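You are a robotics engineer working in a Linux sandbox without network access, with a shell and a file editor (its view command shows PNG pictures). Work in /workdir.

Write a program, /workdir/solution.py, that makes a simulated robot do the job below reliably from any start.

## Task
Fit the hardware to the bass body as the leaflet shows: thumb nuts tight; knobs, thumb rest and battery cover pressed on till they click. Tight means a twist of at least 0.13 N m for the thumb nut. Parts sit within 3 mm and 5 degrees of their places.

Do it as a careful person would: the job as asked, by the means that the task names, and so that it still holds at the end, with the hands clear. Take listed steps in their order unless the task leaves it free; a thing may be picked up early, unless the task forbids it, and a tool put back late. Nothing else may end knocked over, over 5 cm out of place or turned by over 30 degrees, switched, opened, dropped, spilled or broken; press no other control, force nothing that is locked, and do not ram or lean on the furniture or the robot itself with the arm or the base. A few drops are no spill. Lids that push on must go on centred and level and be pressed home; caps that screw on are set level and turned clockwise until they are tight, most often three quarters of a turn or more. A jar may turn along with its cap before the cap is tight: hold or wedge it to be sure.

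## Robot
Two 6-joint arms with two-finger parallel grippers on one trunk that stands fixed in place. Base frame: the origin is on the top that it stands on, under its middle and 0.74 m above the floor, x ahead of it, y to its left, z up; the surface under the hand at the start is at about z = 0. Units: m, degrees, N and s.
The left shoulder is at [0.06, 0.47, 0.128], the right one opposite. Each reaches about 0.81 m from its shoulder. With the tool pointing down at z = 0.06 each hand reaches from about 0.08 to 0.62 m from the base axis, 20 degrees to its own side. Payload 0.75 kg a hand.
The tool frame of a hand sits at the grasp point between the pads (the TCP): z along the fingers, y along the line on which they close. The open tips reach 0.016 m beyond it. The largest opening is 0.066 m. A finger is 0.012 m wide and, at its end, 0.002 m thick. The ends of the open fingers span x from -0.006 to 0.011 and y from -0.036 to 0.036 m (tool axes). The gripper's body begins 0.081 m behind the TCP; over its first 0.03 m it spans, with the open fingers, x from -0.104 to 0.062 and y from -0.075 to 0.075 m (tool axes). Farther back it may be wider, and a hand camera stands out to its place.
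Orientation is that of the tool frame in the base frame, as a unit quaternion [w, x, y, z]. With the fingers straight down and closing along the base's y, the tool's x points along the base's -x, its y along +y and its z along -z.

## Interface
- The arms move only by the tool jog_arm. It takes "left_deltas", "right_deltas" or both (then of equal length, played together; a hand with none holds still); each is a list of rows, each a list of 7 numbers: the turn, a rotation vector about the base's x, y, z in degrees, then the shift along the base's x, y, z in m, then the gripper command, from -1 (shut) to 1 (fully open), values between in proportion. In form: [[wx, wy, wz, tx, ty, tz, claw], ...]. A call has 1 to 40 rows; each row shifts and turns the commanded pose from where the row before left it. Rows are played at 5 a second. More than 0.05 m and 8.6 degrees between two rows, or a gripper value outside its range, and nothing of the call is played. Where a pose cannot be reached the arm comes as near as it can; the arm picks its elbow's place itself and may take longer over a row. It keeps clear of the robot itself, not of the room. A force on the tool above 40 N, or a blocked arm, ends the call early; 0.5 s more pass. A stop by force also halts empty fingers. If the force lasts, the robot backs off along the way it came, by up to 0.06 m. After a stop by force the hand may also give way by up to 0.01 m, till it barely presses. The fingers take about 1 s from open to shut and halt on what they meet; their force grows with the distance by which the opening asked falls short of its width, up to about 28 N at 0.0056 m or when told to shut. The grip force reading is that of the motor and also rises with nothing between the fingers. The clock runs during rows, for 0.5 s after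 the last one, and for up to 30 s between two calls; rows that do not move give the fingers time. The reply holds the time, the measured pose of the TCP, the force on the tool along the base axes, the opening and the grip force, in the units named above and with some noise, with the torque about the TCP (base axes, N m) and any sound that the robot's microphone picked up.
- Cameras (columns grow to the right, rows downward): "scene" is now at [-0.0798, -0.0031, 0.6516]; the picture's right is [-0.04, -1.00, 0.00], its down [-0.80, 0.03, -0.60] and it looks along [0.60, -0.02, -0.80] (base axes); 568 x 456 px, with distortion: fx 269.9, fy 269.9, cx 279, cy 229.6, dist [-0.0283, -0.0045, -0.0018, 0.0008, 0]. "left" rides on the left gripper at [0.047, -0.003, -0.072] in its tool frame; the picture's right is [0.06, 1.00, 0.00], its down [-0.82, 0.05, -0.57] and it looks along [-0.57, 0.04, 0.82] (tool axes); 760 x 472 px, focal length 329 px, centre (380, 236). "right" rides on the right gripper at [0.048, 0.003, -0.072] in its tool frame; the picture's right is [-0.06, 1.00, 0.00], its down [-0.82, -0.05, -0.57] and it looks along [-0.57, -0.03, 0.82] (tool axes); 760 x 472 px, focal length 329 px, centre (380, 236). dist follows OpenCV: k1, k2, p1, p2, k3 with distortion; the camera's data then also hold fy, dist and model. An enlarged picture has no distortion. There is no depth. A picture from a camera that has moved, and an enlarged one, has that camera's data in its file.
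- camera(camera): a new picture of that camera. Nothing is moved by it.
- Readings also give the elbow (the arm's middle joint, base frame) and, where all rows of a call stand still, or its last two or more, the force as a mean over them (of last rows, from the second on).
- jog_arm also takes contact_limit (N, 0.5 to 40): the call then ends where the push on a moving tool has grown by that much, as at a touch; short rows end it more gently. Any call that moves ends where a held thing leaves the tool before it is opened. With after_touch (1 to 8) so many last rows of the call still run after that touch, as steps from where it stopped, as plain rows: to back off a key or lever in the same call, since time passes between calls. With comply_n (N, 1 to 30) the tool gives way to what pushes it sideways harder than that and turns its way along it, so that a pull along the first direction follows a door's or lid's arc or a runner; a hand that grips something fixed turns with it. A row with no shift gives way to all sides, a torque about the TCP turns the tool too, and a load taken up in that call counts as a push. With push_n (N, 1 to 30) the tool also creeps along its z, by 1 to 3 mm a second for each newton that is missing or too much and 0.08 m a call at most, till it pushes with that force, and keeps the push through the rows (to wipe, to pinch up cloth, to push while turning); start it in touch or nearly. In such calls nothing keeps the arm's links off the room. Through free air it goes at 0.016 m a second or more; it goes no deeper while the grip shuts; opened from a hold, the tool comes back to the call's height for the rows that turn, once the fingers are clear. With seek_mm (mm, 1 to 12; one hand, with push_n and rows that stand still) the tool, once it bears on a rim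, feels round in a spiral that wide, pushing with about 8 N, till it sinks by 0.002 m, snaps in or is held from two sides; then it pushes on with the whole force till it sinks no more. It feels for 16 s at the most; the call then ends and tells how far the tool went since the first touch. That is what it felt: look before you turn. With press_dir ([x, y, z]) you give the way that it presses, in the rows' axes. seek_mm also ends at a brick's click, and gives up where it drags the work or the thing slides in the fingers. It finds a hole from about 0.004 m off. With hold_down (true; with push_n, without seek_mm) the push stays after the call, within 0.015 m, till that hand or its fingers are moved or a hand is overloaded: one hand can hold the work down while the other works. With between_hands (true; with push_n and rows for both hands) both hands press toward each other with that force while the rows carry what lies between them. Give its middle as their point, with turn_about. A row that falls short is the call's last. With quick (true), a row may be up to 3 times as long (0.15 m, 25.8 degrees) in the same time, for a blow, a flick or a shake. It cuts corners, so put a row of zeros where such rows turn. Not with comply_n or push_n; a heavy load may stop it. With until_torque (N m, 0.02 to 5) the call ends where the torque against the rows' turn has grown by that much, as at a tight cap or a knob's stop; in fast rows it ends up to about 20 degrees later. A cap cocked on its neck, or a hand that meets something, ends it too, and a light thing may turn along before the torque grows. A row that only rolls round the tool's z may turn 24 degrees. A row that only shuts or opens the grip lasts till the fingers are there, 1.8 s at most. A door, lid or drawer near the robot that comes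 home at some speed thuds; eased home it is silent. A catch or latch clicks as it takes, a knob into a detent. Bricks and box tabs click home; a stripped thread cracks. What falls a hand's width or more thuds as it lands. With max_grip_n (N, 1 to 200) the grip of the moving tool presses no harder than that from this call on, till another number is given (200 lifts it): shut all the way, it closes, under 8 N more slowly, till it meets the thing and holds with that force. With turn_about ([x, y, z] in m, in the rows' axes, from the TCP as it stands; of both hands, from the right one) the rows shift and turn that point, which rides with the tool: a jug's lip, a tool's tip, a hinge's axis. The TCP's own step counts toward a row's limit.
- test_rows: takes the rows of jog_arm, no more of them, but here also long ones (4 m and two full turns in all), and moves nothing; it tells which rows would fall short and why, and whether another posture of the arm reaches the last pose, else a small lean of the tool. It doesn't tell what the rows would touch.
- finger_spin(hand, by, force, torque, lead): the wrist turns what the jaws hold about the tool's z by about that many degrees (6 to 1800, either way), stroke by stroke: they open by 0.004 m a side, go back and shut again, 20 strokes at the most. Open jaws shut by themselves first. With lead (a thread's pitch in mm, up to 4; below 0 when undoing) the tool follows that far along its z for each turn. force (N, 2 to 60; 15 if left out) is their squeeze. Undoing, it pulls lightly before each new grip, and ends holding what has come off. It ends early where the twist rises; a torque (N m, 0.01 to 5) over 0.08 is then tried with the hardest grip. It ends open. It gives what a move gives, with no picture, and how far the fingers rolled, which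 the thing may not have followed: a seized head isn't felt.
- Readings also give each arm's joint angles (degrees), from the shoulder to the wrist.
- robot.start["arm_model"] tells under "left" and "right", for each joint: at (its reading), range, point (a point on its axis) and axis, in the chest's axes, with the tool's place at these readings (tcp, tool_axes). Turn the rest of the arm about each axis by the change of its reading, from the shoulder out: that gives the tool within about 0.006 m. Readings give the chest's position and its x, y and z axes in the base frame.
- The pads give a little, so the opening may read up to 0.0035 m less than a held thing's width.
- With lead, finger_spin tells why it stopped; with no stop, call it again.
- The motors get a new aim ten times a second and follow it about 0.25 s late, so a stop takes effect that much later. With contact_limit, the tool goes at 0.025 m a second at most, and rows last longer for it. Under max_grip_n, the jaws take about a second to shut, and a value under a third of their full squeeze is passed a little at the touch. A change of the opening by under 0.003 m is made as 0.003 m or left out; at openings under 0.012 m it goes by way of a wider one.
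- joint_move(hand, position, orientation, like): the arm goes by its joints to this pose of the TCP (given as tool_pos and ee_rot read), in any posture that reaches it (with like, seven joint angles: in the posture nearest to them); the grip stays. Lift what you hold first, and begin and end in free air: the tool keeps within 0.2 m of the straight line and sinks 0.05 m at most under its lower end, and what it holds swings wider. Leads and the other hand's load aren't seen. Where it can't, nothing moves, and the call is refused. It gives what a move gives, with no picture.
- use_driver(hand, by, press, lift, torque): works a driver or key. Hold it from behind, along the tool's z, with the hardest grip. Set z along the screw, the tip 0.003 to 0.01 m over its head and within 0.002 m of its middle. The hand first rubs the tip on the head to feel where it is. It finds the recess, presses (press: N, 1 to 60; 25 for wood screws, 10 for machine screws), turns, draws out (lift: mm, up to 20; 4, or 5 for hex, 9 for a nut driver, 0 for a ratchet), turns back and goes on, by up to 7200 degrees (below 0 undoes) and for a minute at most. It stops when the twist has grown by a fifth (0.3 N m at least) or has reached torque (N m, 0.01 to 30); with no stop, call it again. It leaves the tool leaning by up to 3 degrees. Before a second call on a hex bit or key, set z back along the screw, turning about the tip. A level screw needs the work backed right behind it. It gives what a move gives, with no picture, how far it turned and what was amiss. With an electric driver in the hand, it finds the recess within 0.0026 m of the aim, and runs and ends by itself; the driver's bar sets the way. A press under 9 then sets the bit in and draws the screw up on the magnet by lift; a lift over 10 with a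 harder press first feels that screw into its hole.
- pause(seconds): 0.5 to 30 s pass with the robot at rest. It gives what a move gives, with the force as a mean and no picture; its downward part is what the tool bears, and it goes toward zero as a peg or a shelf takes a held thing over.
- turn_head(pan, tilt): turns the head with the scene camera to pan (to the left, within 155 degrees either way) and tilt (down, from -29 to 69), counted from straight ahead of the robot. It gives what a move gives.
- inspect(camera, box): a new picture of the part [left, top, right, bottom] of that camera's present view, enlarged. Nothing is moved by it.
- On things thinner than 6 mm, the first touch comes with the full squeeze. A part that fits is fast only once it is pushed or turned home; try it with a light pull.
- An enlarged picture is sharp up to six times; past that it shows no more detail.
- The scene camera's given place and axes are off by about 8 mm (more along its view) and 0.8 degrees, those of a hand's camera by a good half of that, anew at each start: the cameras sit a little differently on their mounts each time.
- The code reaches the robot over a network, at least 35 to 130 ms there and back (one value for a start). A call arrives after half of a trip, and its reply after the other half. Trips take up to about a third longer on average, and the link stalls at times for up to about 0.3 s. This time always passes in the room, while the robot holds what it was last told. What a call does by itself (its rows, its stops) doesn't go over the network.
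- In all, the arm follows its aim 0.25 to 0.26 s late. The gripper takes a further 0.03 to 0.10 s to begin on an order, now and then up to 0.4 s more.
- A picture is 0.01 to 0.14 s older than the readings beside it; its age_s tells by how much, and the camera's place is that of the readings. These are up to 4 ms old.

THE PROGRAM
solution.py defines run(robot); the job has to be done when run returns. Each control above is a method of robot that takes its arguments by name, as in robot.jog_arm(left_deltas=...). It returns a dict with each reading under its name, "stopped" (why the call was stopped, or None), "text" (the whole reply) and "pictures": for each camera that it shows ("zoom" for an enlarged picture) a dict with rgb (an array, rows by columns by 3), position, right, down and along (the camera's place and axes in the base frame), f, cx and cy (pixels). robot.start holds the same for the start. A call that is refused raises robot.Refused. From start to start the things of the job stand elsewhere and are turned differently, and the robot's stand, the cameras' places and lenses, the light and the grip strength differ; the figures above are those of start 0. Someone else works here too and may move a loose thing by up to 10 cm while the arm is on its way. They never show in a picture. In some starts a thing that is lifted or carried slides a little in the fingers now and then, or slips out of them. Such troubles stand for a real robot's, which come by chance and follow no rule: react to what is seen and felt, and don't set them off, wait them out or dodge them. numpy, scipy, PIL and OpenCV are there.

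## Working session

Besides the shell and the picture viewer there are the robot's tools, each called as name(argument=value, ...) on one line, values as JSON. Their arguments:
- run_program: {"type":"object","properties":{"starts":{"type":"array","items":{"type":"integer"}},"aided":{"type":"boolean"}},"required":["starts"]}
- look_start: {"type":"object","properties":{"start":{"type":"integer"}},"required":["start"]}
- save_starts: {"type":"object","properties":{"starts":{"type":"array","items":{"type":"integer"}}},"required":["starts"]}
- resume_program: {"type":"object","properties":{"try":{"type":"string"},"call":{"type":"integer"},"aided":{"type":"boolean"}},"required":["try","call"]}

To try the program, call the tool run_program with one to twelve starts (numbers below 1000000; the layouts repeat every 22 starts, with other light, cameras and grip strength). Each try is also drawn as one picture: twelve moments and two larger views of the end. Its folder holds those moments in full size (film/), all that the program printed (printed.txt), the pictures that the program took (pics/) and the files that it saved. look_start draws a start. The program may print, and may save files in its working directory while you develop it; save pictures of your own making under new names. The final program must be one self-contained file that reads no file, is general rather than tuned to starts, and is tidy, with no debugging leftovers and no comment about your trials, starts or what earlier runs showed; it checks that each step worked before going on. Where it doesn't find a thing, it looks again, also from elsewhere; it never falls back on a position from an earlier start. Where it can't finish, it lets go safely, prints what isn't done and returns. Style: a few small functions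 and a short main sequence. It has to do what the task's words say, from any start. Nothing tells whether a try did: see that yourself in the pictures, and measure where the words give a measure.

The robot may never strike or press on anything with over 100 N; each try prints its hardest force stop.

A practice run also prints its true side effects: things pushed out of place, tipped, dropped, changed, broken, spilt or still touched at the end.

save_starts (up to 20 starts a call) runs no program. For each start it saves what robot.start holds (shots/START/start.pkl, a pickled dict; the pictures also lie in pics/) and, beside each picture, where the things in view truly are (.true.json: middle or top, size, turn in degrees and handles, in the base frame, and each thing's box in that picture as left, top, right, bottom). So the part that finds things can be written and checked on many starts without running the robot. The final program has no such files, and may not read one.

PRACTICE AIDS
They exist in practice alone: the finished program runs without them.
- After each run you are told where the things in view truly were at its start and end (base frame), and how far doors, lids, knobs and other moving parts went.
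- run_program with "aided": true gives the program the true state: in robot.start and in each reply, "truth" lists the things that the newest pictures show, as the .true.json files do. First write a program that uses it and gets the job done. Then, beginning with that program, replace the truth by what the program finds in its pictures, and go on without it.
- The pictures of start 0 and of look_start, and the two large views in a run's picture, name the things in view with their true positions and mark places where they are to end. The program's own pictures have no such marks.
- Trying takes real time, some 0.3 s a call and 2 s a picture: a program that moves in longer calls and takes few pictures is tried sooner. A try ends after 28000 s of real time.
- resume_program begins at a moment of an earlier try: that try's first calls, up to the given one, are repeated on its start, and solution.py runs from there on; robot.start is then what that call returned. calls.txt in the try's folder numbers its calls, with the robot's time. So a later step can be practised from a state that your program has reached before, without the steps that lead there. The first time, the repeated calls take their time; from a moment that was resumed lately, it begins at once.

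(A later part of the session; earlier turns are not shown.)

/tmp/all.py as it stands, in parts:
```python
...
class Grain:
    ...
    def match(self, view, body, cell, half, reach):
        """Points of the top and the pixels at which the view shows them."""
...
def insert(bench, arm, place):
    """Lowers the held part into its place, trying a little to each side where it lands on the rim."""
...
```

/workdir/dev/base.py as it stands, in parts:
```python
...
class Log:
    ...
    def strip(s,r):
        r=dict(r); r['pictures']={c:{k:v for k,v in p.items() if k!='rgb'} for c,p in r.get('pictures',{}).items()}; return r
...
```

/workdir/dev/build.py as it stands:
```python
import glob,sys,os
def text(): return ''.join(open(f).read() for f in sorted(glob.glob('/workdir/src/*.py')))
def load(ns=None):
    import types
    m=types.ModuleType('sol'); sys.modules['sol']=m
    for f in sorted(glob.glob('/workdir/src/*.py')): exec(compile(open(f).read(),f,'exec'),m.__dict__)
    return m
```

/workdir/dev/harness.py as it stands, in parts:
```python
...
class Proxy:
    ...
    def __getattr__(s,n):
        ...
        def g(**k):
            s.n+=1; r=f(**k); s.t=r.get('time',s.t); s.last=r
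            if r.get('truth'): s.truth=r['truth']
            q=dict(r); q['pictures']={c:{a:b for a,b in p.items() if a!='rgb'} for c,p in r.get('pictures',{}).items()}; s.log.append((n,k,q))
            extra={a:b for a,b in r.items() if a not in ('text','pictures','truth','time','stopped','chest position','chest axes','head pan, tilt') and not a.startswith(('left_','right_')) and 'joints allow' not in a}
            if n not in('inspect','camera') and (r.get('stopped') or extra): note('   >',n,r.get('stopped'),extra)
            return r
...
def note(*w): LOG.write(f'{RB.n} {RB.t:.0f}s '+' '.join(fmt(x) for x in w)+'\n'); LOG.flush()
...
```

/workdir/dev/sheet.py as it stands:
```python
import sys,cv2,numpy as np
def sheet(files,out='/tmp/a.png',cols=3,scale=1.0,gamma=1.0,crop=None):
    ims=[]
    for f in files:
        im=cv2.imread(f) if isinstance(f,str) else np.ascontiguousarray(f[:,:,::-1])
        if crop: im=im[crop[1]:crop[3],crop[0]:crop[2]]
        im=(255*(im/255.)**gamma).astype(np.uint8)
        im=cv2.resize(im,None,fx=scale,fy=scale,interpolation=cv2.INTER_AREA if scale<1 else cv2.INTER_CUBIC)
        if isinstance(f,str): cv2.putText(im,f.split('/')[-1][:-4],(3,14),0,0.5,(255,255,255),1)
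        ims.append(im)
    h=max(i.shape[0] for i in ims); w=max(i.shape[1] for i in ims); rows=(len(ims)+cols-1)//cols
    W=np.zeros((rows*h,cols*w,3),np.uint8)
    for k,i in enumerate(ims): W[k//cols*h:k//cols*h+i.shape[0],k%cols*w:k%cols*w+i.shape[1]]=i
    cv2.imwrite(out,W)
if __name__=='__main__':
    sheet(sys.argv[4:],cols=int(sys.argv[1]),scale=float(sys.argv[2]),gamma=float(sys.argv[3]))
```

View /workdir/runs/022_start29/film.png

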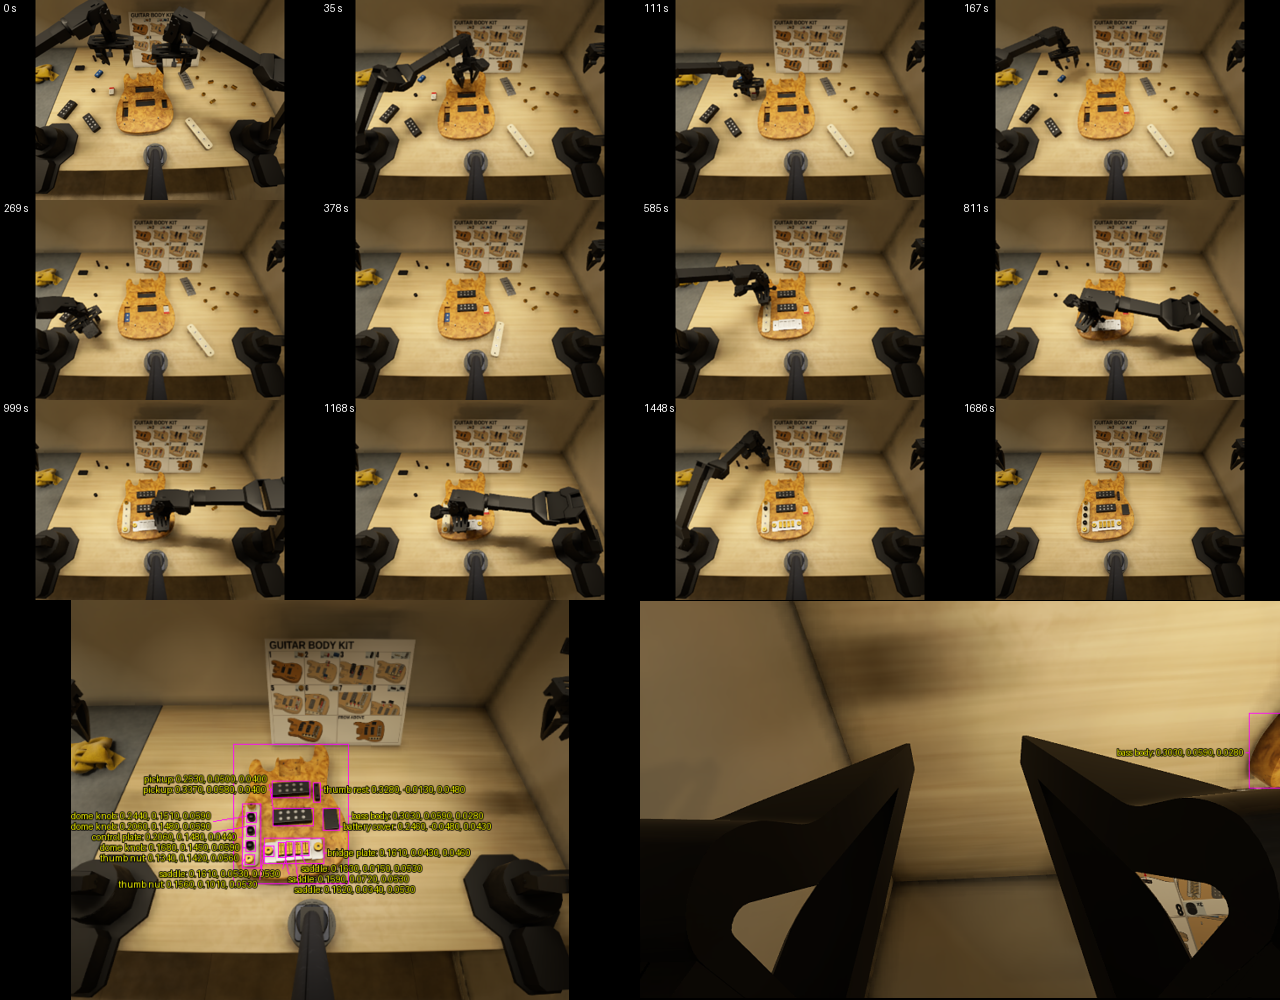

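```bash
cd /workdir; grep -E 'LEG|TROUBLE|OUT|NOT|tighten|pressed|tips|  >' runs/022_start29/log.txt | cut -c1-170; echo; grep -E 'LEG|TROUBLE|OUT|NOT|tighten|pressed|tips|  >' runs/022_start0/log.txt | cut -c1-170
```

```text
47 86s LEG battery left 26.20 0.00 True (355.8 239.4 0.0 6.1°) (251.8 -53.1 19.0 -176.3°) 0.11
77 155s   pressed 0 [-0.49 -0.12  0.19] [ 0.05  1.3  -0.59] [-3.8, 7.1, 2.2]
78 155s   tips [-0.38 -0.1   0.26] [-0.14  1.44 -0.62]
82 158s LEG preamp left 50.00 0.00 True (487.0 338.5 0.0 -27.1°) (214.8 144.1 8.0 -176.3°) 0.64
85 170s TROUBLE preamp the preamp is not where it was
101 187s LEG preamp left 50.00 0.00 True (489.8 264.3 0.1 -27.8°) (214.8 144.1 8.0 -176.3°) 0.66
132 251s   pressed 0 [-0.09  0.34 -0.13] [-0.03 -0.76  0.25] [-0.3, -1.6, 6.6]
133 251s   tips [-0.07  0.3  -0.11] [-0.1  -0.82  0.3 ]
137 255s LEG pickup left 38.00 0.00 True (165.5 310.9 0.0 132.1°) (344.4 51.4 26.0 -176.3°) 0.00
156 289s LEG pickup left 38.00 0.00 True (240.2 453.1 0.0 -114.5°) (259.5 45.4 26.0 -176.3°) 0.00
177 330s LEG control plate right 37.80 0.00 False (104.3 -207.9 0.0 30.9°) (110.0 -102.3 0.0 165.0°) 1.74
192 370s LEG control plate left 37.80 0.00 True (110.1 -102.0 0.0 -14.9°) (215.1 143.9 28.0 3.8°) 0.01
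217 428s LEG bridge plate right 52.00 0.00 True (434.4 -193.7 0.0 -74.1°) (167.9 39.4 40.0 3.8°) 0.80
236 466s LEG thumb nut right 20.20 0.00 False (324.7 -279.2 0.0 -0.1°) (124.6 -102.3 0.0 30.0°) 1.70
249 494s LEG thumb nut left 20.20 0.00 True (124.7 -100.8 0.0 -150.2°) (286.3 149.1 48.0 -116.3°) 0.00
301 607s    > jog_arm stopped in row 10 (left hand): the torque grew by the amount asked; the commanded pose is now the measured one {'stopped in row 10 (left hand)': 'th
315 627s    > jog_arm stopped in row 4 (left hand): the torque grew by the amount asked; the commanded pose is now the measured one {'stopped in row 4 (left hand)': 'the 
315 627s   tighten True 4.63 19.10 [-0.05, -0.07, 0.0]
319 630s LEG thumb nut right 20.20 0.00 False (446.0 -264.9 0.0 -0.0°) (124.6 -102.3 0.0 30.0°) 1.70
333 661s LEG thumb nut left 20.20 0.00 True (125.0 -101.9 0.0 -150.1°) (142.4 139.4 48.0 -146.0°) 0.00
383 769s    > jog_arm stopped in row 10 (left hand): the torque grew by the amount asked; the commanded pose is now the measured one {'stopped in row 10 (left hand)': 'th
395 785s    > jog_arm stopped in row 5 (left hand): the torque grew by the amount asked; the commanded pose is now the measured one {'stopped in row 5 (left hand)': 'the 
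395 785s   tighten True 7.80 19.10 [0.1, -0.1, -0.08]
399 788s LEG thumb nut right 20.20 0.00 True (377.8 -421.0 0.0 -0.0°) (162.2 103.6 45.0 63.1°) 1.02
450 900s    > jog_arm stopped in row 7 (right hand): the held thing left the tool; the commanded pose is now the measured one {'stopped in row 7 (right hand)': 'the held 
450 900s TROUBLE thumb nut stopped in row 7 (right hand): the held thing left the tool; the commanded pose is now the measured one
466 926s    > jog_arm stopped in row 4 (left hand): the torque grew by the amount asked; the commanded pose is now the measured one {'stopped in row 4 (left hand)': 'the 
466 926s   tighten True 5.32 19.50 [-0.13, 0.04, -0.03]
470 929s LEG thumb nut right 20.20 0.00 True (255.7 -546.2 0.0 0.0°) (168.1 -16.6 45.0 4.2°) 0.00
524 1052s    > jog_arm stopped in row 7 (right hand): the torque grew by the amount asked; the commanded pose is now the measured one {'stopped in row 7 (right hand)': 't
536 1067s    > jog_arm stopped in row 3 (right hand): the torque grew by the amount asked; the commanded pose is now the measured one {'stopped in row 3 (right hand)': 't
536 1067s   tighten True 3.55 19.50 [-0.21, 0.08, -0.05]
540 1070s LEG saddle right 14.00 0.00 True (278.7 -321.4 0.0 118.8°) (160.5 70.0 45.0 4.8°) 0.00
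569 1124s LEG saddle right 30.00 0.00 True (412.6 -341.0 0.0 -78.8°) (162.7 50.6 45.0 4.6°) 0.00
588 1157s   OUT 4.85 [-3.43 -0.24  0.14] [ 0.46 -2.7   4.42]
601 1179s   OUT 6.07 [-5.16 -0.87 -0.37] [-0.1  -1.23  5.31]
622 1215s LEG saddle right 30.00 0.00 True (371.4 -472.7 0.0 -131.0°) (164.6 31.5 45.0 4.0°) 0.00
651 1270s LEG saddle right 14.00 24.00 False (610.8 -335.2 0.0 -148.1°) (314.6 -87.7 0.0 0.0°) 3.91
665 1312s LEG saddle right 30.00 0.00 True (314.4 -87.2 0.0 0.1°) (165.9 12.9 45.0 4.2°) 0.00
694 1362s LEG knob left 19.50 0.00 True (364.1 347.0 0.0 -0.0°) (246.3 152.0 50.5 -145.4°) 0.00
727 1428s    > jog_arm None {'heard': 'snap'}
727 1428s   pressed 1 [-0.69 -0.14  0.  ] [ 0.53 -0.59  0.2 ] [-2.5, 3.7, 21.9]
728 1428s   tips [-0.72 -0.25 -0.15] [ 0.25 -0.58  0.3 ]
732 1431s LEG knob left 19.50 8.00 True (615.7 191.0 0.0 119.9°) (208.9 147.9 50.5 -145.3°) 3.07
763 1497s    > jog_arm None {'heard': 'snap'}
763 1497s   pressed 1 [-0.94 -0.2   0.35] [ 1.6  -0.26  0.29] [-0.8, 3.3, 21.8]
764 1497s   tips [-0.97 -0.22  0.27] [ 1.37 -0.    0.25]
768 1500s LEG knob left 19.50 0.00 True (587.6 329.0 0.0 -0.1°) (171.1 144.8 50.5 -145.2°) 0.00
795 1549s    > jog_arm None {'heard': 'snap'}
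795 1549s   pressed 1 [-0.99 -0.31 -0.38] [ 0.86 -0.4   0.44] [-2.0, 4.8, 19.5]
796 1549s   tips [-1.1  -0.43 -0.43] [0.34 0.01 0.24]
800 1552s LEG thumb rest left 14.00 0.00 True (625.9 395.7 0.0 -151.5°) (331.6 -12.8 40.0 4.8°) 0.36
836 1624s    > jog_arm None {'heard': 'snap'}
836 1624s   pressed 1 [-1.   -0.53 -0.32] [-0.18  1.92  1.07] [-2.2, 4.0, 19.0]
837 1624s   tips [-1.   -0.47 -0.39] [-0.58  1.91  1.07]
841 1628s LEG battery cover left 36.00 0.00 True (540.7 472.7 0.0 89.7°) (249.9 -48.1 36.8 4.7°) 0.00
867 1677s    > jog_arm None {'heard': 'snap'}
867 1677s   pressed 1 [-0.94 -0.19 -0.18] [ 0.32 -0.17  1.22] [-0.8, 3.0, 20.6]
868 1677s   tips [-0.44 -0.61 -0.4 ] [-0.38  0.36 -0.11]

45 83s LEG battery left 26.20 0.00 False (572.3 476.9 0.0 -86.2°) (226.9 29.2 0.0 0.0°) 3.30
58 130s LEG battery right 26.20 4.00 True (225.9 28.6 0.0 -0.1°) (484.1 -60.0 19.0 -89.8°) 1.72
88 191s   pressed 0 [ 0.28 -0.55  0.39] [ 0.77  0.14 -0.2 ] [-7.4, -6.7, 2.2]
89 191s   tips [ 0.21 -0.61  0.38] [ 0.79  0.13 -0.1 ]
93 195s LEG preamp left 26.00 0.00 False (598.7 352.3 0.0 -68.2°) (226.9 14.6 0.0 -135.0°) 2.21
107 229s LEG preamp right 50.00 0.00 True (228.5 13.4 0.0 45.0°) (285.3 -84.4 8.0 -89.8°) 0.64
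137 291s   pressed 0 [ 0.27 -0.45  0.27] [0.72 0.62 0.43] [-1.5, -3.7, 12.0]
138 291s   tips [ 0.22 -0.38  0.26] [0.46 0.57 0.02]
142 296s LEG pickup left 38.00 0.00 True (263.7 397.5 0.0 -104.6°) (386.1 38.6 26.0 -89.7°) 0.00
146 304s TROUBLE pickup the pickup is not where it was
162 323s LEG pickup left 38.00 0.00 True (294.0 472.1 0.0 -113.5°) (386.1 38.6 26.0 -89.7°) 0.02
183 365s LEG pickup left 38.00 0.00 False (399.0 438.8 0.0 -158.9°) (226.9 29.2 0.0 165.0°) 1.58
196 395s LEG pickup right 38.00 0.00 True (227.7 29.5 0.0 -15.3°) (386.5 -46.3 26.0 -89.8°) 0.00
214 433s LEG control plate right 37.80 0.00 True (107.7 -216.7 0.0 126.1°) (285.9 -85.1 28.0 90.3°) 0.00
234 476s LEG bridge plate right 52.00 0.00 True (388.3 -312.0 0.0 -77.9°) (387.1 -138.4 40.0 -89.7°) 0.80
252 509s LEG thumb nut right 20.20 0.00 True (289.0 -240.4 0.0 0.0°) (285.5 -12.9 48.0 0.3°) 0.00
302 616s    > jog_arm stopped in row 11 (right hand): the torque grew by the amount asked; the commanded pose is now the measured one {'stopped in row 11 (right hand)': '
314 632s    > jog_arm stopped in row 3 (right hand): the torque grew by the amount asked; the commanded pose is now the measured one {'stopped in row 3 (right hand)': 'th
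314 632s   tighten True 2.10 19.10 [-0.16, 0.01, -0.06]
318 635s LEG thumb nut right 20.20 0.00 True (349.7 -243.0 0.0 -0.0°) (286.3 -157.8 48.0 -29.5°) 0.00
367 742s    > jog_arm stopped in row 13 (right hand): the held thing left the tool; the commanded pose is now the measured one {'stopped in row 13 (right hand)': 'the hel
367 742s TROUBLE thumb nut stopped in row 13 (right hand): the held thing left the tool; the commanded pose is now the measured one
384 770s    > jog_arm stopped in row 2 (right hand): the torque grew by the amount asked; the commanded pose is now the measured one {'stopped in row 2 (right hand)': 'th
397 788s    > jog_arm stopped in row 3 (right hand): the torque grew by the amount asked; the commanded pose is now the measured one {'stopped in row 3 (right hand)': 'th
397 788s   tighten True 2.88 19.40 [-0.07, 0.05, 0.0]
401 791s LEG thumb nut right 20.20 0.00 True (269.3 -282.1 0.0 -0.1°) (330.1 -148.5 45.0 -28.0°) 0.00
451 897s    > jog_arm stopped in row 10 (right hand): the torque grew by the amount asked; the commanded pose is now the measured one {'stopped in row 10 (right hand)': '
463 913s    > jog_arm stopped in row 5 (right hand): the torque grew by the amount asked; the commanded pose is now the measured one {'stopped in row 5 (right hand)': 'th
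463 913s   tighten True 6.03 19.10 [-0.09, 0.12, -0.07]
467 916s LEG thumb nut right 20.20 0.00 True (154.5 -345.8 0.0 -0.1°) (442.0 -148.9 45.0 -28.7°) 0.00
470 922s    > jog_arm None {'right hand out of reach, approached as far as the arm can': "row 7 (row 7: the arm would meet the robot's body; short by 0.005 m and 1.0 degr
471 924s    > jog_arm None {'right hand out of reach, approached as far as the arm can': "row 7 (row 7: the arm would meet the robot's body; short by 0.006 m and 1.0 degr
472 926s    > jog_arm None {'right hand out of reach, approached as far as the arm can': "row 7 (row 7: the arm would meet the robot's body; short by 0.006 m and 1.0 degr
473 928s    > jog_arm None {'right hand out of reach, approached as far as the arm can': "row 7 (row 7: the arm would meet the robot's body; short by 0.006 m and 1.0 degr
474 930s    > jog_arm None {'right hand out of reach, approached as far as the arm can': "row 7 (row 7: the arm would meet the robot's body; short by 0.006 m and 1.0 degr
475 931s    > jog_arm None {'right hand out of reach, approached as far as the arm can': "row 4 (row 4: the arm would meet the robot's body; short by 0.003 m and 0.0 degr
476 932s    > jog_arm None {'right hand out of reach, approached as far as the arm can': "row 4 (row 4: the arm would meet the robot's body; short by 0.003 m and 0.0 degr
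478 935s TROUBLE thumb nut the fingers missed the thumb nut
493 955s    > jog_arm None {'right hand out of reach, approached as far as the arm can': "row 3 (row 3: the arm would meet the robot's body; short by 0.016 m and 4.0 degr
494 955s LEG thumb nut right 20.20 0.00 True (153.9 -345.5 -0.1 0.3°) (442.0 -148.9 45.0 -28.7°) 0.03
495 957s    > jog_arm None {'right hand out of reach, approached as far as the arm can': "row 1 (row 1: the arm would meet the robot's body; short by 0.002 m and 5.0 degr
497 958s    > jog_arm None {'right hand out of reach, approached as far as the arm can': "row 1 (row 1: the arm would meet the robot's body; short by 0.004 m and 8.0 degr
498 963s    > jog_arm None {'right hand out of reach, approached as far as the arm can': "row 21 (row 21: the arm would meet the robot's body; short by 0.005 m and 1.0 de
499 965s    > jog_arm None {'right hand out of reach, approached as far as the arm can': "row 7 (row 7: the arm would meet the robot's body; short by 0.006 m and 1.0 degr
500 967s    > jog_arm None {'right hand out of reach, approached as far as the arm can': "row 7 (row 7: the arm would meet the robot's body; short by 0.006 m and 1.0 degr
501 969s    > jog_arm None {'right hand out of reach, approached as far as the arm can': "row 7 (row 7: the arm would meet the robot's body; short by 0.006 m and 1.0 degr
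502 970s    > jog_arm None {'right hand out of reach, approached as far as the arm can': "row 4 (row 4: the arm would meet the robot's body; short by 0.003 m and 0.0 degr
503 972s    > jog_arm None {'right hand out of reach, approached as far as the arm can': "row 4 (row 4: the arm would meet the robot's body; short by 0.003 m and 0.0 degr
505 974s TROUBLE thumb nut the fingers missed the thumb nut
517 991s    > jog_arm None {'the right upper arm leant on something, up to 28 N': ''}
518 992s    > jog_arm None {'the right upper arm leant on something, up to 34 N': '', 'hardest press of base, trunk or arm so far': '33 N'}
520 994s    > jog_arm None {'right hand out of reach, approached as far as the arm can': "row 3 (row 3: the arm would meet the robot's body; short by 0.015 m and 4.0 degr
521 994s LEG thumb nut right 20.20 0.00 True (154.0 -345.4 -0.1 0.5°) (442.0 -148.9 45.0 -28.7°) 0.03
522 996s    > jog_arm None {'right hand out of reach, approached as far as the arm can': "row 1 (row 1: the arm would meet the robot's body; short by 0.002 m and 6.0 degr
524 997s    > jog_arm None {'right hand out of reach, approached as far as the arm can': "row 1 (row 1: the arm would meet the robot's body; short by 0.003 m and 8.0 degr
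525 1002s    > jog_arm None {'right hand out of reach, approached as far as the arm can': "row 21 (row 21: the arm would meet the robot's body; short by 0.005 m and 1.0 d
526 1004s    > jog_arm None {'right hand out of reach, approached as far as the arm can': "row 7 (row 7: the arm would meet the robot's body; short by 0.006 m and 1.0 deg
527 1006s    > jog_arm None {'right hand out of reach, approached as far as the arm can': "row 7 (row 7: the arm would meet the robot's body; short by 0.006 m and 1.0 deg
528 1008s    > jog_arm None {'right hand out of reach, approached as far as the arm can': "row 7 (row 7: the arm would meet the robot's body; short by 0.006 m and 1.0 deg
529 1010s    > jog_arm None {'right hand out of reach, approached as far as the arm can': "row 6 (row 6: the arm would meet the robot's body; short by 0.003 m and 0.0 deg
530 1011s    > jog_arm None {'right hand out of reach, approached as far as the arm can': "row 4 (row 4: the arm would meet the robot's body; short by 0.003 m and 0.0 deg
531 1012s    > jog_arm None {'hardest press of base, trunk or arm so far': '33 N'}
532 1014s    > jog_arm None {'hardest press of base, trunk or arm so far': '33 N'}
532 1014s TROUBLE thumb nut the fingers missed the thumb nut
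533 1015s    > pause None {'hardest press of base, trunk or arm so far': '33 N'}
534 1016s    > jog_arm None {'hardest press of base, trunk or arm so far': '33 N'}
535 1018s    > jog_arm None {'hardest press of base, trunk or arm so far': '33 N'}
536 1021s    > jog_arm None {'hardest press of base, trunk or arm so far': '33 N'}
537 1022s    > joint_move None {'hardest press of base, trunk or arm so far': '33 N'}
544 1030s    > jog_arm None {'hardest press of base, trunk or arm so far': '33 N'}
545 1032s    > jog_arm None {'hardest press of base, trunk or arm so far': '33 N'}
547 1034s    > jog_arm None {'right hand out of reach, approached as far as the arm can': "row 3 (row 3: the arm would meet the robot's body; short by 0.017 m and 5.0 deg
548 1034s LEG thumb nut right 20.20 0.00 True (153.7 -345.7 -0.1 0.5°) (442.0 -148.9 45.0 -28.7°) 0.02
549 1036s    > jog_arm None {'right hand out of reach, approached as far as the arm can': "row 2 (row 2: the arm would meet the robot's body; short by 0.003 m and 6.0 deg
551 1037s    > jog_arm None {'right hand out of reach, approached as far as the arm can': "row 1 (row 1: the arm would meet the robot's body; short by 0.003 m and 8.0 deg
552 1042s    > jog_arm None {'right hand out of reach, approached as far as the arm can': "row 21 (row 21: the arm would meet the robot's body; short by 0.006 m and 1.0 d
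< truncated lines 137-269 >
...st press of base, trunk or arm so far': '33 N'}
733 1308s    > jog_arm None {'the right upper arm leant on something, up to 26 N': '', 'hardest press of base, trunk or arm so far': '33 N'}
734 1310s    > jog_arm None {'hardest press of base, trunk or arm so far': '33 N'}
736 1312s    > jog_arm None {'right hand out of reach, approached as far as the arm can': "row 3 (row 3: the arm would meet the robot's body; short by 0.017 m and 5.0 deg
737 1312s LEG thumb nut right 20.20 0.00 True (153.7 -345.5 -0.1 0.8°) (442.0 -148.9 45.0 -28.7°) 0.03
738 1313s    > jog_arm None {'right hand out of reach, approached as far as the arm can': "row 2 (row 2: the arm would meet the robot's body; short by 0.002 m and 6.0 deg
740 1315s    > jog_arm None {'right hand out of reach, approached as far as the arm can': "row 1 (row 1: the arm would meet the robot's body; short by 0.004 m and 8.0 deg
741 1320s    > jog_arm None {'right hand out of reach, approached as far as the arm can': "row 21 (row 21: the arm would meet the robot's body; short by 0.005 m and 1.0 d
742 1322s    > jog_arm None {'right hand out of reach, approached as far as the arm can': "row 7 (row 7: the arm would meet the robot's body; short by 0.006 m and 1.0 deg
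743 1324s    > jog_arm None {'right hand out of reach, approached as far as the arm can': "row 7 (row 7: the arm would meet the robot's body; short by 0.006 m and 1.0 deg
744 1326s    > jog_arm None {'right hand out of reach, approached as far as the arm can': "row 7 (row 7: the arm would meet the robot's body; short by 0.006 m and 1.0 deg
745 1327s    > jog_arm None {'right hand out of reach, approached as far as the arm can': "row 5 (row 5: the arm would meet the robot's body; short by 0.003 m and 0.0 deg
746 1329s    > jog_arm None {'right hand out of reach, approached as far as the arm can': "row 4 (row 4: the arm would meet the robot's body; short by 0.003 m and 0.0 deg
747 1330s    > jog_arm None {'hardest press of base, trunk or arm so far': '33 N'}
748 1331s    > jog_arm None {'hardest press of base, trunk or arm so far': '33 N'}
748 1331s TROUBLE thumb nut the fingers missed the thumb nut
749 1332s    > pause None {'hardest press of base, trunk or arm so far': '33 N'}
750 1333s    > jog_arm None {'hardest press of base, trunk or arm so far': '33 N'}
751 1335s    > jog_arm None {'hardest press of base, trunk or arm so far': '33 N'}
752 1338s    > jog_arm None {'hardest press of base, trunk or arm so far': '33 N'}
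753 1339s    > joint_move None {'hardest press of base, trunk or arm so far': '33 N'}
760 1347s    > jog_arm None {'hardest press of base, trunk or arm so far': '33 N'}
761 1349s    > jog_arm None {'hardest press of base, trunk or arm so far': '33 N'}
763 1351s    > jog_arm None {'right hand out of reach, approached as far as the arm can': "row 3 (row 3: the arm would meet the robot's body; short by 0.017 m and 5.0 deg
764 1351s LEG thumb nut right 20.20 0.00 True (153.7 -345.3 -0.1 0.5°) (442.0 -148.9 45.0 -28.7°) 0.03
765 1353s    > jog_arm None {'right hand out of reach, approached as far as the arm can': "row 2 (row 2: the arm would meet the robot's body; short by 0.003 m and 6.0 deg
767 1354s    > jog_arm None {'right hand out of reach, approached as far as the arm can': "row 1 (row 1: the arm would meet the robot's body; short by 0.003 m and 8.0 deg
768 1359s    > jog_arm None {'right hand out of reach, approached as far as the arm can': "row 21 (row 21: the arm would meet the robot's body; short by 0.006 m and 1.0 d
769 1361s    > jog_arm None {'right hand out of reach, approached as far as the arm can': "row 7 (row 7: the arm would meet the robot's body; short by 0.006 m and 1.0 deg
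770 1363s    > jog_arm None {'right hand out of reach, approached as far as the arm can': "row 7 (row 7: the arm would meet the robot's body; short by 0.006 m and 1.0 deg
771 1365s    > jog_arm None {'right hand out of reach, approached as far as the arm can': "row 7 (row 7: the arm would meet the robot's body; short by 0.006 m and 1.0 deg
772 1367s    > jog_arm None {'right hand out of reach, approached as far as the arm can': "row 5 (row 5: the arm would meet the robot's body; short by 0.003 m and 0.0 deg
773 1368s    > jog_arm None {'right hand out of reach, approached as far as the arm can': "row 4 (row 4: the arm would meet the robot's body; short by 0.003 m and 0.0 deg
774 1369s    > jog_arm None {'hardest press of base, trunk or arm so far': '33 N'}
775 1371s    > jog_arm None {'hardest press of base, trunk or arm so far': '33 N'}
775 1371s TROUBLE thumb nut the fingers missed the thumb nut
776 1372s    > pause None {'hardest press of base, trunk or arm so far': '33 N'}
777 1373s    > jog_arm None {'hardest press of base, trunk or arm so far': '33 N'}
778 1375s    > jog_arm None {'hardest press of base, trunk or arm so far': '33 N'}
779 1378s    > jog_arm None {'hardest press of base, trunk or arm so far': '33 N'}
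780 1379s    > joint_move None {'hardest press of base, trunk or arm so far': '33 N'}
787 1387s    > jog_arm None {'the right upper arm leant on something, up to 14 N': '', 'hardest press of base, trunk or arm so far': '33 N'}
788 1389s    > jog_arm None {'the right upper arm leant on something, up to 26 N': '', 'hardest press of base, trunk or arm so far': '33 N'}
790 1391s    > jog_arm None {'right hand out of reach, approached as far as the arm can': "row 3 (row 3: the arm would meet the robot's body; short by 0.017 m and 5.0 deg
791 1391s LEG thumb nut right 20.20 0.00 True (153.8 -345.4 -0.1 1.0°) (442.0 -148.9 45.0 -28.7°) 0.03
792 1393s    > jog_arm None {'right hand out of reach, approached as far as the arm can': "row 2 (row 2: the arm would meet the robot's body; short by 0.002 m and 6.0 deg
794 1394s    > jog_arm None {'right hand out of reach, approached as far as the arm can': "row 1 (row 1: the arm would meet the robot's body; short by 0.003 m and 8.0 deg
795 1399s    > jog_arm None {'right hand out of reach, approached as far as the arm can': "row 21 (row 21: the arm would meet the robot's body; short by 0.005 m and 1.0 d
796 1401s    > jog_arm None {'right hand out of reach, approached as far as the arm can': "row 7 (row 7: the arm would meet the robot's body; short by 0.006 m and 1.0 deg
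797 1403s    > jog_arm None {'right hand out of reach, approached as far as the arm can': "row 7 (row 7: the arm would meet the robot's body; short by 0.006 m and 1.0 deg
798 1405s    > jog_arm None {'right hand out of reach, approached as far as the arm can': "row 7 (row 7: the arm would meet the robot's body; short by 0.006 m and 1.0 deg
799 1406s    > jog_arm None {'right hand out of reach, approached as far as the arm can': "row 5 (row 5: the arm would meet the robot's body; short by 0.003 m and 0.0 deg
800 1408s    > jog_arm None {'right hand out of reach, approached as far as the arm can': "row 4 (row 4: the arm would meet the robot's body; short by 0.003 m and 0.0 deg
801 1409s    > jog_arm None {'hardest press of base, trunk or arm so far': '33 N'}
802 1410s    > jog_arm None {'hardest press of base, trunk or arm so far': '33 N'}
802 1410s TROUBLE thumb nut the fingers missed the thumb nut
803 1412s    > pause None {'hardest press of base, trunk or arm so far': '33 N'}
804 1412s    > jog_arm None {'hardest press of base, trunk or arm so far': '33 N'}
805 1414s    > jog_arm None {'hardest press of base, trunk or arm so far': '33 N'}
806 1418s    > jog_arm None {'hardest press of base, trunk or arm so far': '33 N'}
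807 1418s    > joint_move None {'hardest press of base, trunk or arm so far': '33 N'}
814 1427s    > jog_arm None {'hardest press of base, trunk or arm so far': '33 N'}
815 1428s    > jog_arm None {'hardest press of base, trunk or arm so far': '33 N'}
817 1430s    > jog_arm None {'right hand out of reach, approached as far as the arm can': "row 3 (row 3: the arm would meet the robot's body; short by 0.015 m and 4.0 deg
818 1430s LEG thumb nut right 20.20 0.00 True (153.6 -345.8 -0.1 0.7°) (442.0 -148.9 45.0 -28.7°) 0.02
819 1432s    > jog_arm None {'right hand out of reach, approached as far as the arm can': "row 1 (row 1: the arm would meet the robot's body; short by 0.003 m and 6.0 deg
821 1433s    > jog_arm None {'right hand out of reach, approached as far as the arm can': "row 1 (row 1: the arm would meet the robot's body; short by 0.004 m and 8.0 deg
822 1438s    > jog_arm None {'right hand out of reach, approached as far as the arm can': "row 21 (row 21: the arm would meet the robot's body; short by 0.006 m and 1.0 d
823 1440s    > jog_arm None {'right hand out of reach, approached as far as the arm can': "row 7 (row 7: the arm would meet the robot's body; short by 0.006 m and 1.0 deg
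824 1442s    > jog_arm None {'right hand out of reach, approached as far as the arm can': "row 7 (row 7: the arm would meet the robot's body; short by 0.006 m and 1.0 deg
825 1444s    > jog_arm None {'right hand out of reach, approached as far as the arm can': "row 7 (row 7: the arm would meet the robot's body; short by 0.006 m and 1.0 deg
826 1446s    > jog_arm None {'right hand out of reach, approached as far as the arm can': "row 5 (row 5: the arm would meet the robot's body; short by 0.003 m and 0.0 deg
827 1447s    > jog_arm None {'right hand out of reach, approached as far as the arm can': "row 5 (row 5: the arm would meet the robot's body; short by 0.003 m and 0.0 deg
828 1448s    > jog_arm None {'hardest press of base, trunk or arm so far': '33 N'}
829 1450s    > jog_arm None {'hardest press of base, trunk or arm so far': '33 N'}
829 1450s TROUBLE thumb nut the fingers missed the thumb nut
830 1451s    > pause None {'hardest press of base, trunk or arm so far': '33 N'}
831 1452s    > jog_arm None {'hardest press of base, trunk or arm so far': '33 N'}
832 1454s    > jog_arm None {'hardest press of base, trunk or arm so far': '33 N'}
833 1457s    > jog_arm None {'hardest press of base, trunk or arm so far': '33 N'}
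834 1458s    > joint_move None {'hardest press of base, trunk or arm so far': '33 N'}
841 1466s    > jog_arm None {'hardest press of base, trunk or arm so far': '33 N'}
842 1468s    > jog_arm None {'hardest press of base, trunk or arm so far': '33 N'}
844 1470s    > jog_arm None {'right hand out of reach, approached as far as the arm can': "row 3 (row 3: the arm would meet the robot's body; short by 0.015 m and 4.0 deg
845 1470s LEG thumb nut right 20.20 0.00 True (154.0 -345.6 -0.1 0.5°) (442.0 -148.9 45.0 -28.7°) 0.01
846 1471s    > jog_arm None {'right hand out of reach, approached as far as the arm can': "row 1 (row 1: the arm would meet the robot's body; short by 0.002 m and 4.0 deg
848 1472s    > jog_arm None {'right hand out of reach, approached as far as the arm can': "row 1 (row 1: the arm would meet the robot's body; short by 0.004 m and 8.0 deg
849 1477s    > jog_arm None {'right hand out of reach, approached as far as the arm can': "row 21 (row 21: the arm would meet the robot's body; short by 0.006 m and 1.0 d
850 1479s    > jog_arm None {'right hand out of reach, approached as far as the arm can': "row 7 (row 7: the arm would meet the robot's body; short by 0.006 m and 1.0 deg
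851 1481s    > jog_arm None {'right hand out of reach, approached as far as the arm can': "row 7 (row 7: the arm would meet the robot's body; short by 0.006 m and 1.0 deg
852 1483s    > jog_arm None {'right hand out of reach, approached as far as the arm can': "row 7 (row 7: the arm would meet the robot's body; short by 0.006 m and 1.0 deg
853 1485s    > jog_arm None {'right hand out of reach, approached as far as the arm can': "row 5 (row 5: the arm would meet the robot's body; short by 0.003 m and 0.0 deg
854 1486s    > jog_arm None {'right hand out of reach, approached as far as the arm can': "row 4 (row 4: the arm would meet the robot's body; short by 0.003 m and 0.0 deg
855 1487s    > jog_arm None {'hardest press of base, trunk or arm so far': '33 N'}
856 1489s    > jog_arm None {'hardest press of base, trunk or arm so far': '33 N'}
856 1489s TROUBLE thumb nut the fingers missed the thumb nut
857 1490s    > pause None {'hardest press of base, trunk or arm so far': '33 N'}
858 1491s    > jog_arm None {'hardest press of base, trunk or arm so far': '33 N'}
859 1493s    > jog_arm None {'hardest press of base, trunk or arm so far': '33 N'}
860 1496s    > jog_arm None {'hardest press of base, trunk or arm so far': '33 N'}
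861 1497s    > joint_move None {'hardest press of base, trunk or arm so far': '33 N'}
868 1505s    > jog_arm None {'hardest press of base, trunk or arm so far': '33 N'}
869 1507s    > jog_arm None {'hardest press of base, trunk or arm so far': '33 N'}
871 1508s    > jog_arm None {'right hand out of reach, approached as far as the arm can': "row 3 (row 3: the arm would meet the robot's body; short by 0.015 m and 4.0 deg
872 1508s LEG thumb nut right 20.20 0.00 True (153.8 -345.4 -0.1 0.4°) (442.0 -148.9 45.0 -28.7°) 0.02
873 1510s    > jog_arm None {'right hand out of reach, approached as far as the arm can': "row 1 (row 1: the arm would meet the robot's body; short by 0.002 m and 5.0 deg
875 1512s    > jog_arm None {'right hand out of reach, approached as far as the arm can': "row 1 (row 1: the arm would meet the robot's body; short by 0.004 m and 8.0 deg
876 1516s    > jog_arm None {'right hand out of reach, approached as far as the arm can': "row 21 (row 21: the arm would meet the robot's body; short by 0.005 m and 1.0 d
877 1518s    > jog_arm None {'right hand out of reach, approached as far as the arm can': "row 7 (row 7: the arm would meet the robot's body; short by 0.006 m and 1.0 deg
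878 1520s    > jog_arm None {'right hand out of reach, approached as far as the arm can': "row 7 (row 7: the arm would meet the robot's body; short by 0.006 m and 1.0 deg
879 1522s    > jog_arm None {'right hand out of reach, approached as far as the arm can': "row 7 (row 7: the arm would meet the robot's body; short by 0.006 m and 1.0 deg
880 1524s    > jog_arm None {'right hand out of reach, approached as far as the arm can': "row 4 (row 4: the arm would meet the robot's body; short by 0.003 m and 0.0 deg
881 1525s    > jog_arm None {'right hand out of reach, approached as far as the arm can': "row 4 (row 4: the arm would meet the robot's body; short by 0.003 m and 0.0 deg
882 1526s    > jog_arm None {'hardest press of base, trunk or arm so far': '33 N'}
883 1528s    > jog_arm None {'hardest press of base, trunk or arm so far': '33 N'}
883 1528s TROUBLE thumb nut the fingers missed the thumb nut
884 1529s    > pause None {'hardest press of base, trunk or arm so far': '33 N'}
885 1530s    > jog_arm None {'hardest press of base, trunk or arm so far': '33 N'}
886 1532s    > jog_arm None {'hardest press of base, trunk or arm so far': '33 N'}
887 1535s    > jog_arm None {'hardest press of base, trunk or arm so far': '33 N'}
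888 1536s    > joint_move None {'hardest press of base, trunk or arm so far': '33 N'}
```

```bash
cd /workdir; python3 - <<'E'
s=open('dev/harness.py').read()
s=s.replace("""and 'joints allow' not in a}""","""and 'joints allow' not in a and not a.startswith(('stopped in','hardest press'))}""")
s=s.replace("note('   >',n,r.get('stopped'),extra)","note('   >',n,(r.get('stopped') or '').split(';')[0],str(extra or '').replace('approached as far as the arm can','')[:170])")
open('dev/harness.py','w').write(s)
E
cat > dev/rep.py <<'E'
import sys,re,glob
for run in sys.argv[1:]:
  for d in sorted(glob.glob(f'/workdir/runs/{run}*')):
    L=open(d+'/log.txt').read().split('\n'); out=[]; cur=None; last=None
    for l in L:
        m=re.match(r'(\d+) (\d+)s (.*)',l)
        if not m: continue
        n,t,x=m.groups(); x=x.strip(); w=None
        if x.startswith('CK'): w=f'| {x[3:]}@{n}'
        elif x.startswith('LEG'):
            g=re.match(r'LEG (.*) (left|right) (\S+) (\S+) (True|False)',x); w=g[1][:2]+g[1][-1]+g[2][0].upper()+f'{float(g[4]):.0f}'+('' if g[5]=='True' else '~')
        elif x.startswith('OUT'): w='o'
        elif x.startswith('pressed'): w='P'+x.split()[1]
        elif x.startswith('tighten'): w='T'+x.split()[1][0]+x.split()[2].split('.')[0]
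        elif x.startswith(('TROUBLE','NOT PUT')): w=f'<{n}:'+re.sub(r'stopped in row \d+ \(\w+ hand\): |; the commanded.*|the ','',x[8:])[-38:]+'>'
        elif 'leant' in x: w=f'!LEANT{n}'
        elif 'would meet' in x: w='!self'
        elif 'out of reach' in x: w='!reach'
        elif 'heard' in x and 'snap' not in x: w='!'+x.split("'heard': ")[1][:14]
        elif x.startswith('examine'): w='ex'
        if w and (w!=last or w=='o'): out.append(w)
        last=w or last
    print(d.split('/')[-1],t+'s',' '.join(out)[:1800]+(' CRASH' if any('Traceback' in l for l in L) else ''))
E
python3 - <<'E'
import pickle,numpy as np
L=pickle.load(open('/workdir/runs/022_start0/log.pkl','rb'))
for n in (470,493,516,517,518,519,520):
    c,k,r=L[n-1]; print(n,c,r['right_tool_pos'],r['right_joint angles'],r['right_elbow'])
print(L[517][2]['text'][-500:])
for c,k,r in L[316:317]: print([t for t in r['truth'] if 'nut' in t['name']][:1])
E
grep -m3 -E 'found|cal ' runs/022_start0/log.txt; python3 - <<'E'
import sys; sys.path.insert(0,'/workdir/dev')
from dv import *
b,n=pickle.load(open('/workdir/runs/022_start0/ck_9.pkl','rb')); print(b.table,[a.offsets/DEG for a in b.arms])
E
```

```text
470 jog_arm [0.155, -0.3401, 0.0456] [52.0, -26.9, 0.0, 153.2, 1.8, 53.4, 51.6] [0.009, -0.535, 0.422]
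493 jog_arm [0.1614, -0.3654, 0.1042] [31.6, -37.5, 0.0, 147.3, 10.9, 72.2, -96.2] [-0.0549, -0.5409, 0.4019]
13 11s cal left 376 0.99 0.03
15 16s cal left 406 0.99 0.23
17 19s cal left 426 0.99 0.31
(np.int64(-646), np.int64(556), np.int64(756)) [array([ 1.21, -0.23,  0.36, -2.75, -0.57, -1.42]), array([ 0.44,  0.04, -0.27, -0.64, -0.93,  0.78])]Traceback (most recent call last):
  File "<stdin>", line 4, in <module>
KeyError: 'right_tool_pos'
```

```bash
cd /workdir; awk '$1>=335 && $1<=398' runs/022_start0/log.txt | grep -v ' body ' | cut -c1-130; awk '$1>=428 && $1<=451' runs/022_start29/log.txt | grep -v ' body ' | cut -c1-130
```

```text
335 669s   pushed [0.06 0.04 0.03] [-0.1  -0.1   6.04] [0.2, -1.7, 15.2]
337 669s   held 0.93 0.93 0.80 [-0.19  0.04 -0.04] [0.02 0.04 0.04] [-0.23  0.06 -0.07] [0.03 0.05 0.03]
337 669s   IN 5.91 [ 0.17 -0.09 -0.07] [0.19 0.24 5.89]
337 669s   roll -160.00 160.00
339 672s   stroke 5.99 19.40 [-0.21, 0.06, 0.05] 159.09
341 677s   regrip [-0.12  0.3  -0.  ] [ 1.14 -1.66  1.15]
343 682s   stroke 5.10 19.40 [-0.06, 0.14, 0.01] 159.11
345 686s   regrip [0.05 0.07 0.  ] [-0.27 -0.91  1.01]
347 691s   stroke 4.22 19.40 [-0.05, 0.13, -0.01] 159.11
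349 696s   regrip [ 0.15 -0.02  0.  ] [-0.11 -1.36  0.86]
351 701s   stroke 3.34 19.40 [0.07, 0.09, -0.02] 158.73
353 706s   regrip [ 0.13 -0.12 -0.  ] [ 0.08 -1.12  0.18]
355 711s   stroke 2.46 19.40 [-0.06, 0.07, 0.02] 158.73
357 716s   regrip [ 0.11 -0.11  0.  ] [-0.47 -0.34  0.77]
359 721s   stroke 1.57 19.80 [-0.05, 0.13, 0.0] 159.02
361 726s   regrip [ 0.24 -0.01 -0.  ] [ 0.05 -0.66  0.86]
363 731s   stroke 0.69 20.20 [-0.05, 0.07, -0.02] 159.22
365 736s   regrip [ 0.08  0.01 -0.  ] [-0.55 -0.49  0.19]
367 742s    > jog_arm stopped in row 13 (right hand): the held thing left the tool; the commanded pose is now the measured one {'s
367 742s TROUBLE thumb nut stopped in row 13 (right hand): the held thing left the tool; the commanded pose is now the measured on
376 758s   fitted thumb nut 0.87 1.00 [ 0.03 -0.56 -0.01] [-0.43 -0.2   2.55]
380 765s   settle [-0.15 -0.31  0.15] [0.43 0.19 0.73]
381 767s   down [-0.08  0.    0.11] [-0.31 -0.38 -0.43]
382 768s   grip 19.40 [ 0.05  0.22 -0.15] [-0.33 -0.41 -0.24]
382 768s   roll -160.00 160.00
384 770s    > jog_arm stopped in row 2 (right hand): the torque grew by the amount asked; the commanded pose is now the measured o
384 770s   stroke 3.55 20.20 [-0.03, -0.01, -0.02] -5.19
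388 773s   fitted thumb nut 0.86 1.00 [ 0.15 -0.19  0.03] [-0.33 -0.11  1.04]
393 783s   settle [-0.2  -0.06 -0.02] [-0.01 -0.42 -0.8 ]
394 784s   down [0.4  0.29 0.01] [-0.16  0.13 -0.09]
395 786s   grip 19.40 [ 0.25  0.27 -0.09] [-0.14 -0.07  0.31]
397 788s    > jog_arm stopped in row 3 (right hand): the torque grew by the amount asked; the commanded pose is now the measured o
397 788s   tighten True 2.88 19.40 [-0.07, 0.05, 0.0]
428 849s   regrip [-0.09  0.09  0.  ] [-0.4  -1.54 -2.17]
430 854s   stroke 4.03 19.50 [0.13, 0.01, 0.0] 159.02
432 858s   regrip [0.15 0.02 0.  ] [-1.19  0.2   1.51]
434 863s   stroke 3.15 19.10 [-0.25, 0.15, 0.04] 159.13
436 868s   regrip [-0.03 -0.06 -0.  ] [-1.1  -1.6  -2.03]
438 873s   stroke 2.26 19.10 [0.16, -0.04, 0.03] 159.12
440 877s   regrip [-0.23  0.22  0.  ] [ 0.02 -0.61 -3.92]
442 882s   stroke 1.38 19.10 [-0.23, 0.06, 0.03] 159.30
444 886s   regrip [-0.13  0.    0.  ] [ 0.1  -0.41 -0.61]
446 891s   stroke 0.50 19.10 [-0.25, 0.01, 0.02] 158.91
448 896s   regrip [-0.14 -0.01  0.  ] [ 0.36 -0.34 -2.06]
450 900s    > jog_arm stopped in row 7 (right hand): the held thing left the tool; the commanded pose is now the measured one {'st
450 900s TROUBLE thumb nut stopped in row 7 (right hand): the held thing left the tool; the commanded pose is now the measured one
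```

```bash
cd /workdir; python3 - <<'E'
import pickle,numpy as np
L=pickle.load(open('/workdir/runs/022_start0/log.pkl','rb'))
for n in (470,493,514,515,516,517,518,519,520):
    c,k,r=L[n-1]; print(n,c,r.get('right_tool_pos'),r.get('right_joint angles'),r.get('right_elbow'))
print(L[516][2]['text'][-300:])
for c,k,r in L[316:318]: print([t for t in r['truth'] if 'nut' in t['name']][:1])
for n in (302,314,367,384,397,451,463):
    c,k,r=L[n-1]; print(n,r['right_ft_torque'],r['right_contact_force'],r['right_grip_width'],r['right_gripper_force'],r['right_joint angles'][-1],L[n-2][2].get('right_joint angles',[0])[-1])
print(L[313][2]['text'])
E
python3 dev/rep.py 022_start29
```

```text
470 jog_arm [0.155, -0.3401, 0.0456] [52.0, -26.9, 0.0, 153.2, 1.8, 53.4, 51.6] [0.009, -0.535, 0.422]
493 jog_arm [0.1614, -0.3654, 0.1042] [31.6, -37.5, 0.0, 147.3, 10.9, 72.2, -96.2] [-0.0549, -0.5409, 0.4019]
514 inspect None None None
515 inspect None None None
516 inspect None None None
517 jog_arm [0.1686, -0.3676, 0.1639] [42.0, -39.5, 0.0, 135.9, 1.0, 84.7, -92.9] [-0.0469, -0.567, 0.398]
518 jog_arm [0.1686, -0.3677, 0.1637] [42.0, -39.4, 0.0, 136.0, 1.0, 84.7, -92.9] [-0.0469, -0.567, 0.398]
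519 camera None None None
520 jog_arm [0.1611, -0.3648, 0.1041] [31.6, -37.9, 0.0, 147.6, 11.1, 71.8, -96.6] [-0.057, -0.5419, 0.401]
 84.7, -92.9]
right_elbow: [-0.0469, -0.567, 0.398]
right joints allow a turn about the tool's z of: [270.0, -80.0]
the right upper arm leant on something, up to 28 N
chest position: [0.0002, -0.0001, 0.1279]
chest axes: [[1.0, 0.0, 0.0], [0.0, 1.0, 0.0], [0.0, 0.0, 1.0]]
head pan, tilt: [0.0, 57.9]
[]
[]
302 [-0.18, 0.02, -0.09] [-0.8, 1.7, -0.2] 0.0194 16.3 31.7 -159.2
314 [-0.16, 0.01, -0.06] [1.8, 4.5, 2.9] 0.0191 27.8 35.1 33.0
367 [-0.12, 0.03, 0.01] [0.8, 1.1, 1.3] 0.0 21.7 132.9 -159.0
384 [-0.03, -0.01, -0.02] [-0.7, 0.1, 0.2] 0.0202 14.3 -5.2 -7.7
397 [-0.07, 0.05, 0.0] [-0.7, 0.5, 0.6] 0.0194 27.5 -4.6 -7.5
451 [-0.13, 0.11, -0.11] [0.8, 1.5, 1.4] 0.0194 15.3 39.5 -159.3
463 [-0.09, 0.12, -0.07] [0.5, 1.8, 1.7] 0.0191 27.7 45.4 39.4
time: 631.8
left_tool_pos: [0.2976, 0.4755, 0.2993]
left_ee_rot: [0.01, 0.016, 0.999, 0.036]
left_contact_force: [-0.1, 0.6, -0.8]
left_ft_torque: [-0.02, 0.01, -0.02]
left_grip_width: 0.0526
left_gripper_force: 0.1
left_joint angles: [2.1, -22.2, 0.0, 98.7, -4.2, 102.4, -0.7]
left_elbow: [0.002, 0.472, 0.4281]
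right_tool_pos: [0.2843, -0.0182, 0.0725]
right_ee_rot: [-0.013, -0.241, 0.97, -0.004]
right_contact_force: [1.8, 4.5, 2.9]
right_ft_torque: [-0.16, 0.01, -0.06]
right_grip_width: 0.0191
right_gripper_force: 27.8
right_joint angles: [63.3, 34.2, 0.0, 69.5, 0.9, 77.8, 35.1]
right_elbow: [0.158, -0.276, 0.343]
right joints allow a turn about the tool's z of: [140.0, -210.0]
chest position: [0.0002, -0.0001, 0.1279]
chest axes: [[1.0, 0.0, 0.0], [0.0, 1.0, 0.0], [0.0, 0.0, 1.0]]
head pan, tilt: [0.0, 57.9]
stopped in row 3 (right hand): the torque grew by the amount asked; the commanded pose is now the measured one
022_start29 1681s | 0@47 bayL0 P0 | 1@82 prpL0 <85:preamp preamp is not where it was> ex prpL0 P0 | 2@137 pipL0 | 3@156 pipL0 | 4@177 coeR0~ coeL0 | 5@217 breR0 | 6@236 thtR0~ thtL0 TT4 | 7@319 thtR0~ thtL0 TT7 | 8@399 thtR0 <450:thumb nut held thing left tool> TT5 | 9@470 thtR0 TT3 | 10@540 saeR0 | 11@569 saeR0 o o | 12@622 saeR0 | 13@651 saeR24~ saeR0 | 14@694 knbL0 P1 | 15@732 knbL8 P1 | 16@768 knbL0 P1 | 17@800 thtL0 P1 | 18@841 barL0 P1
```

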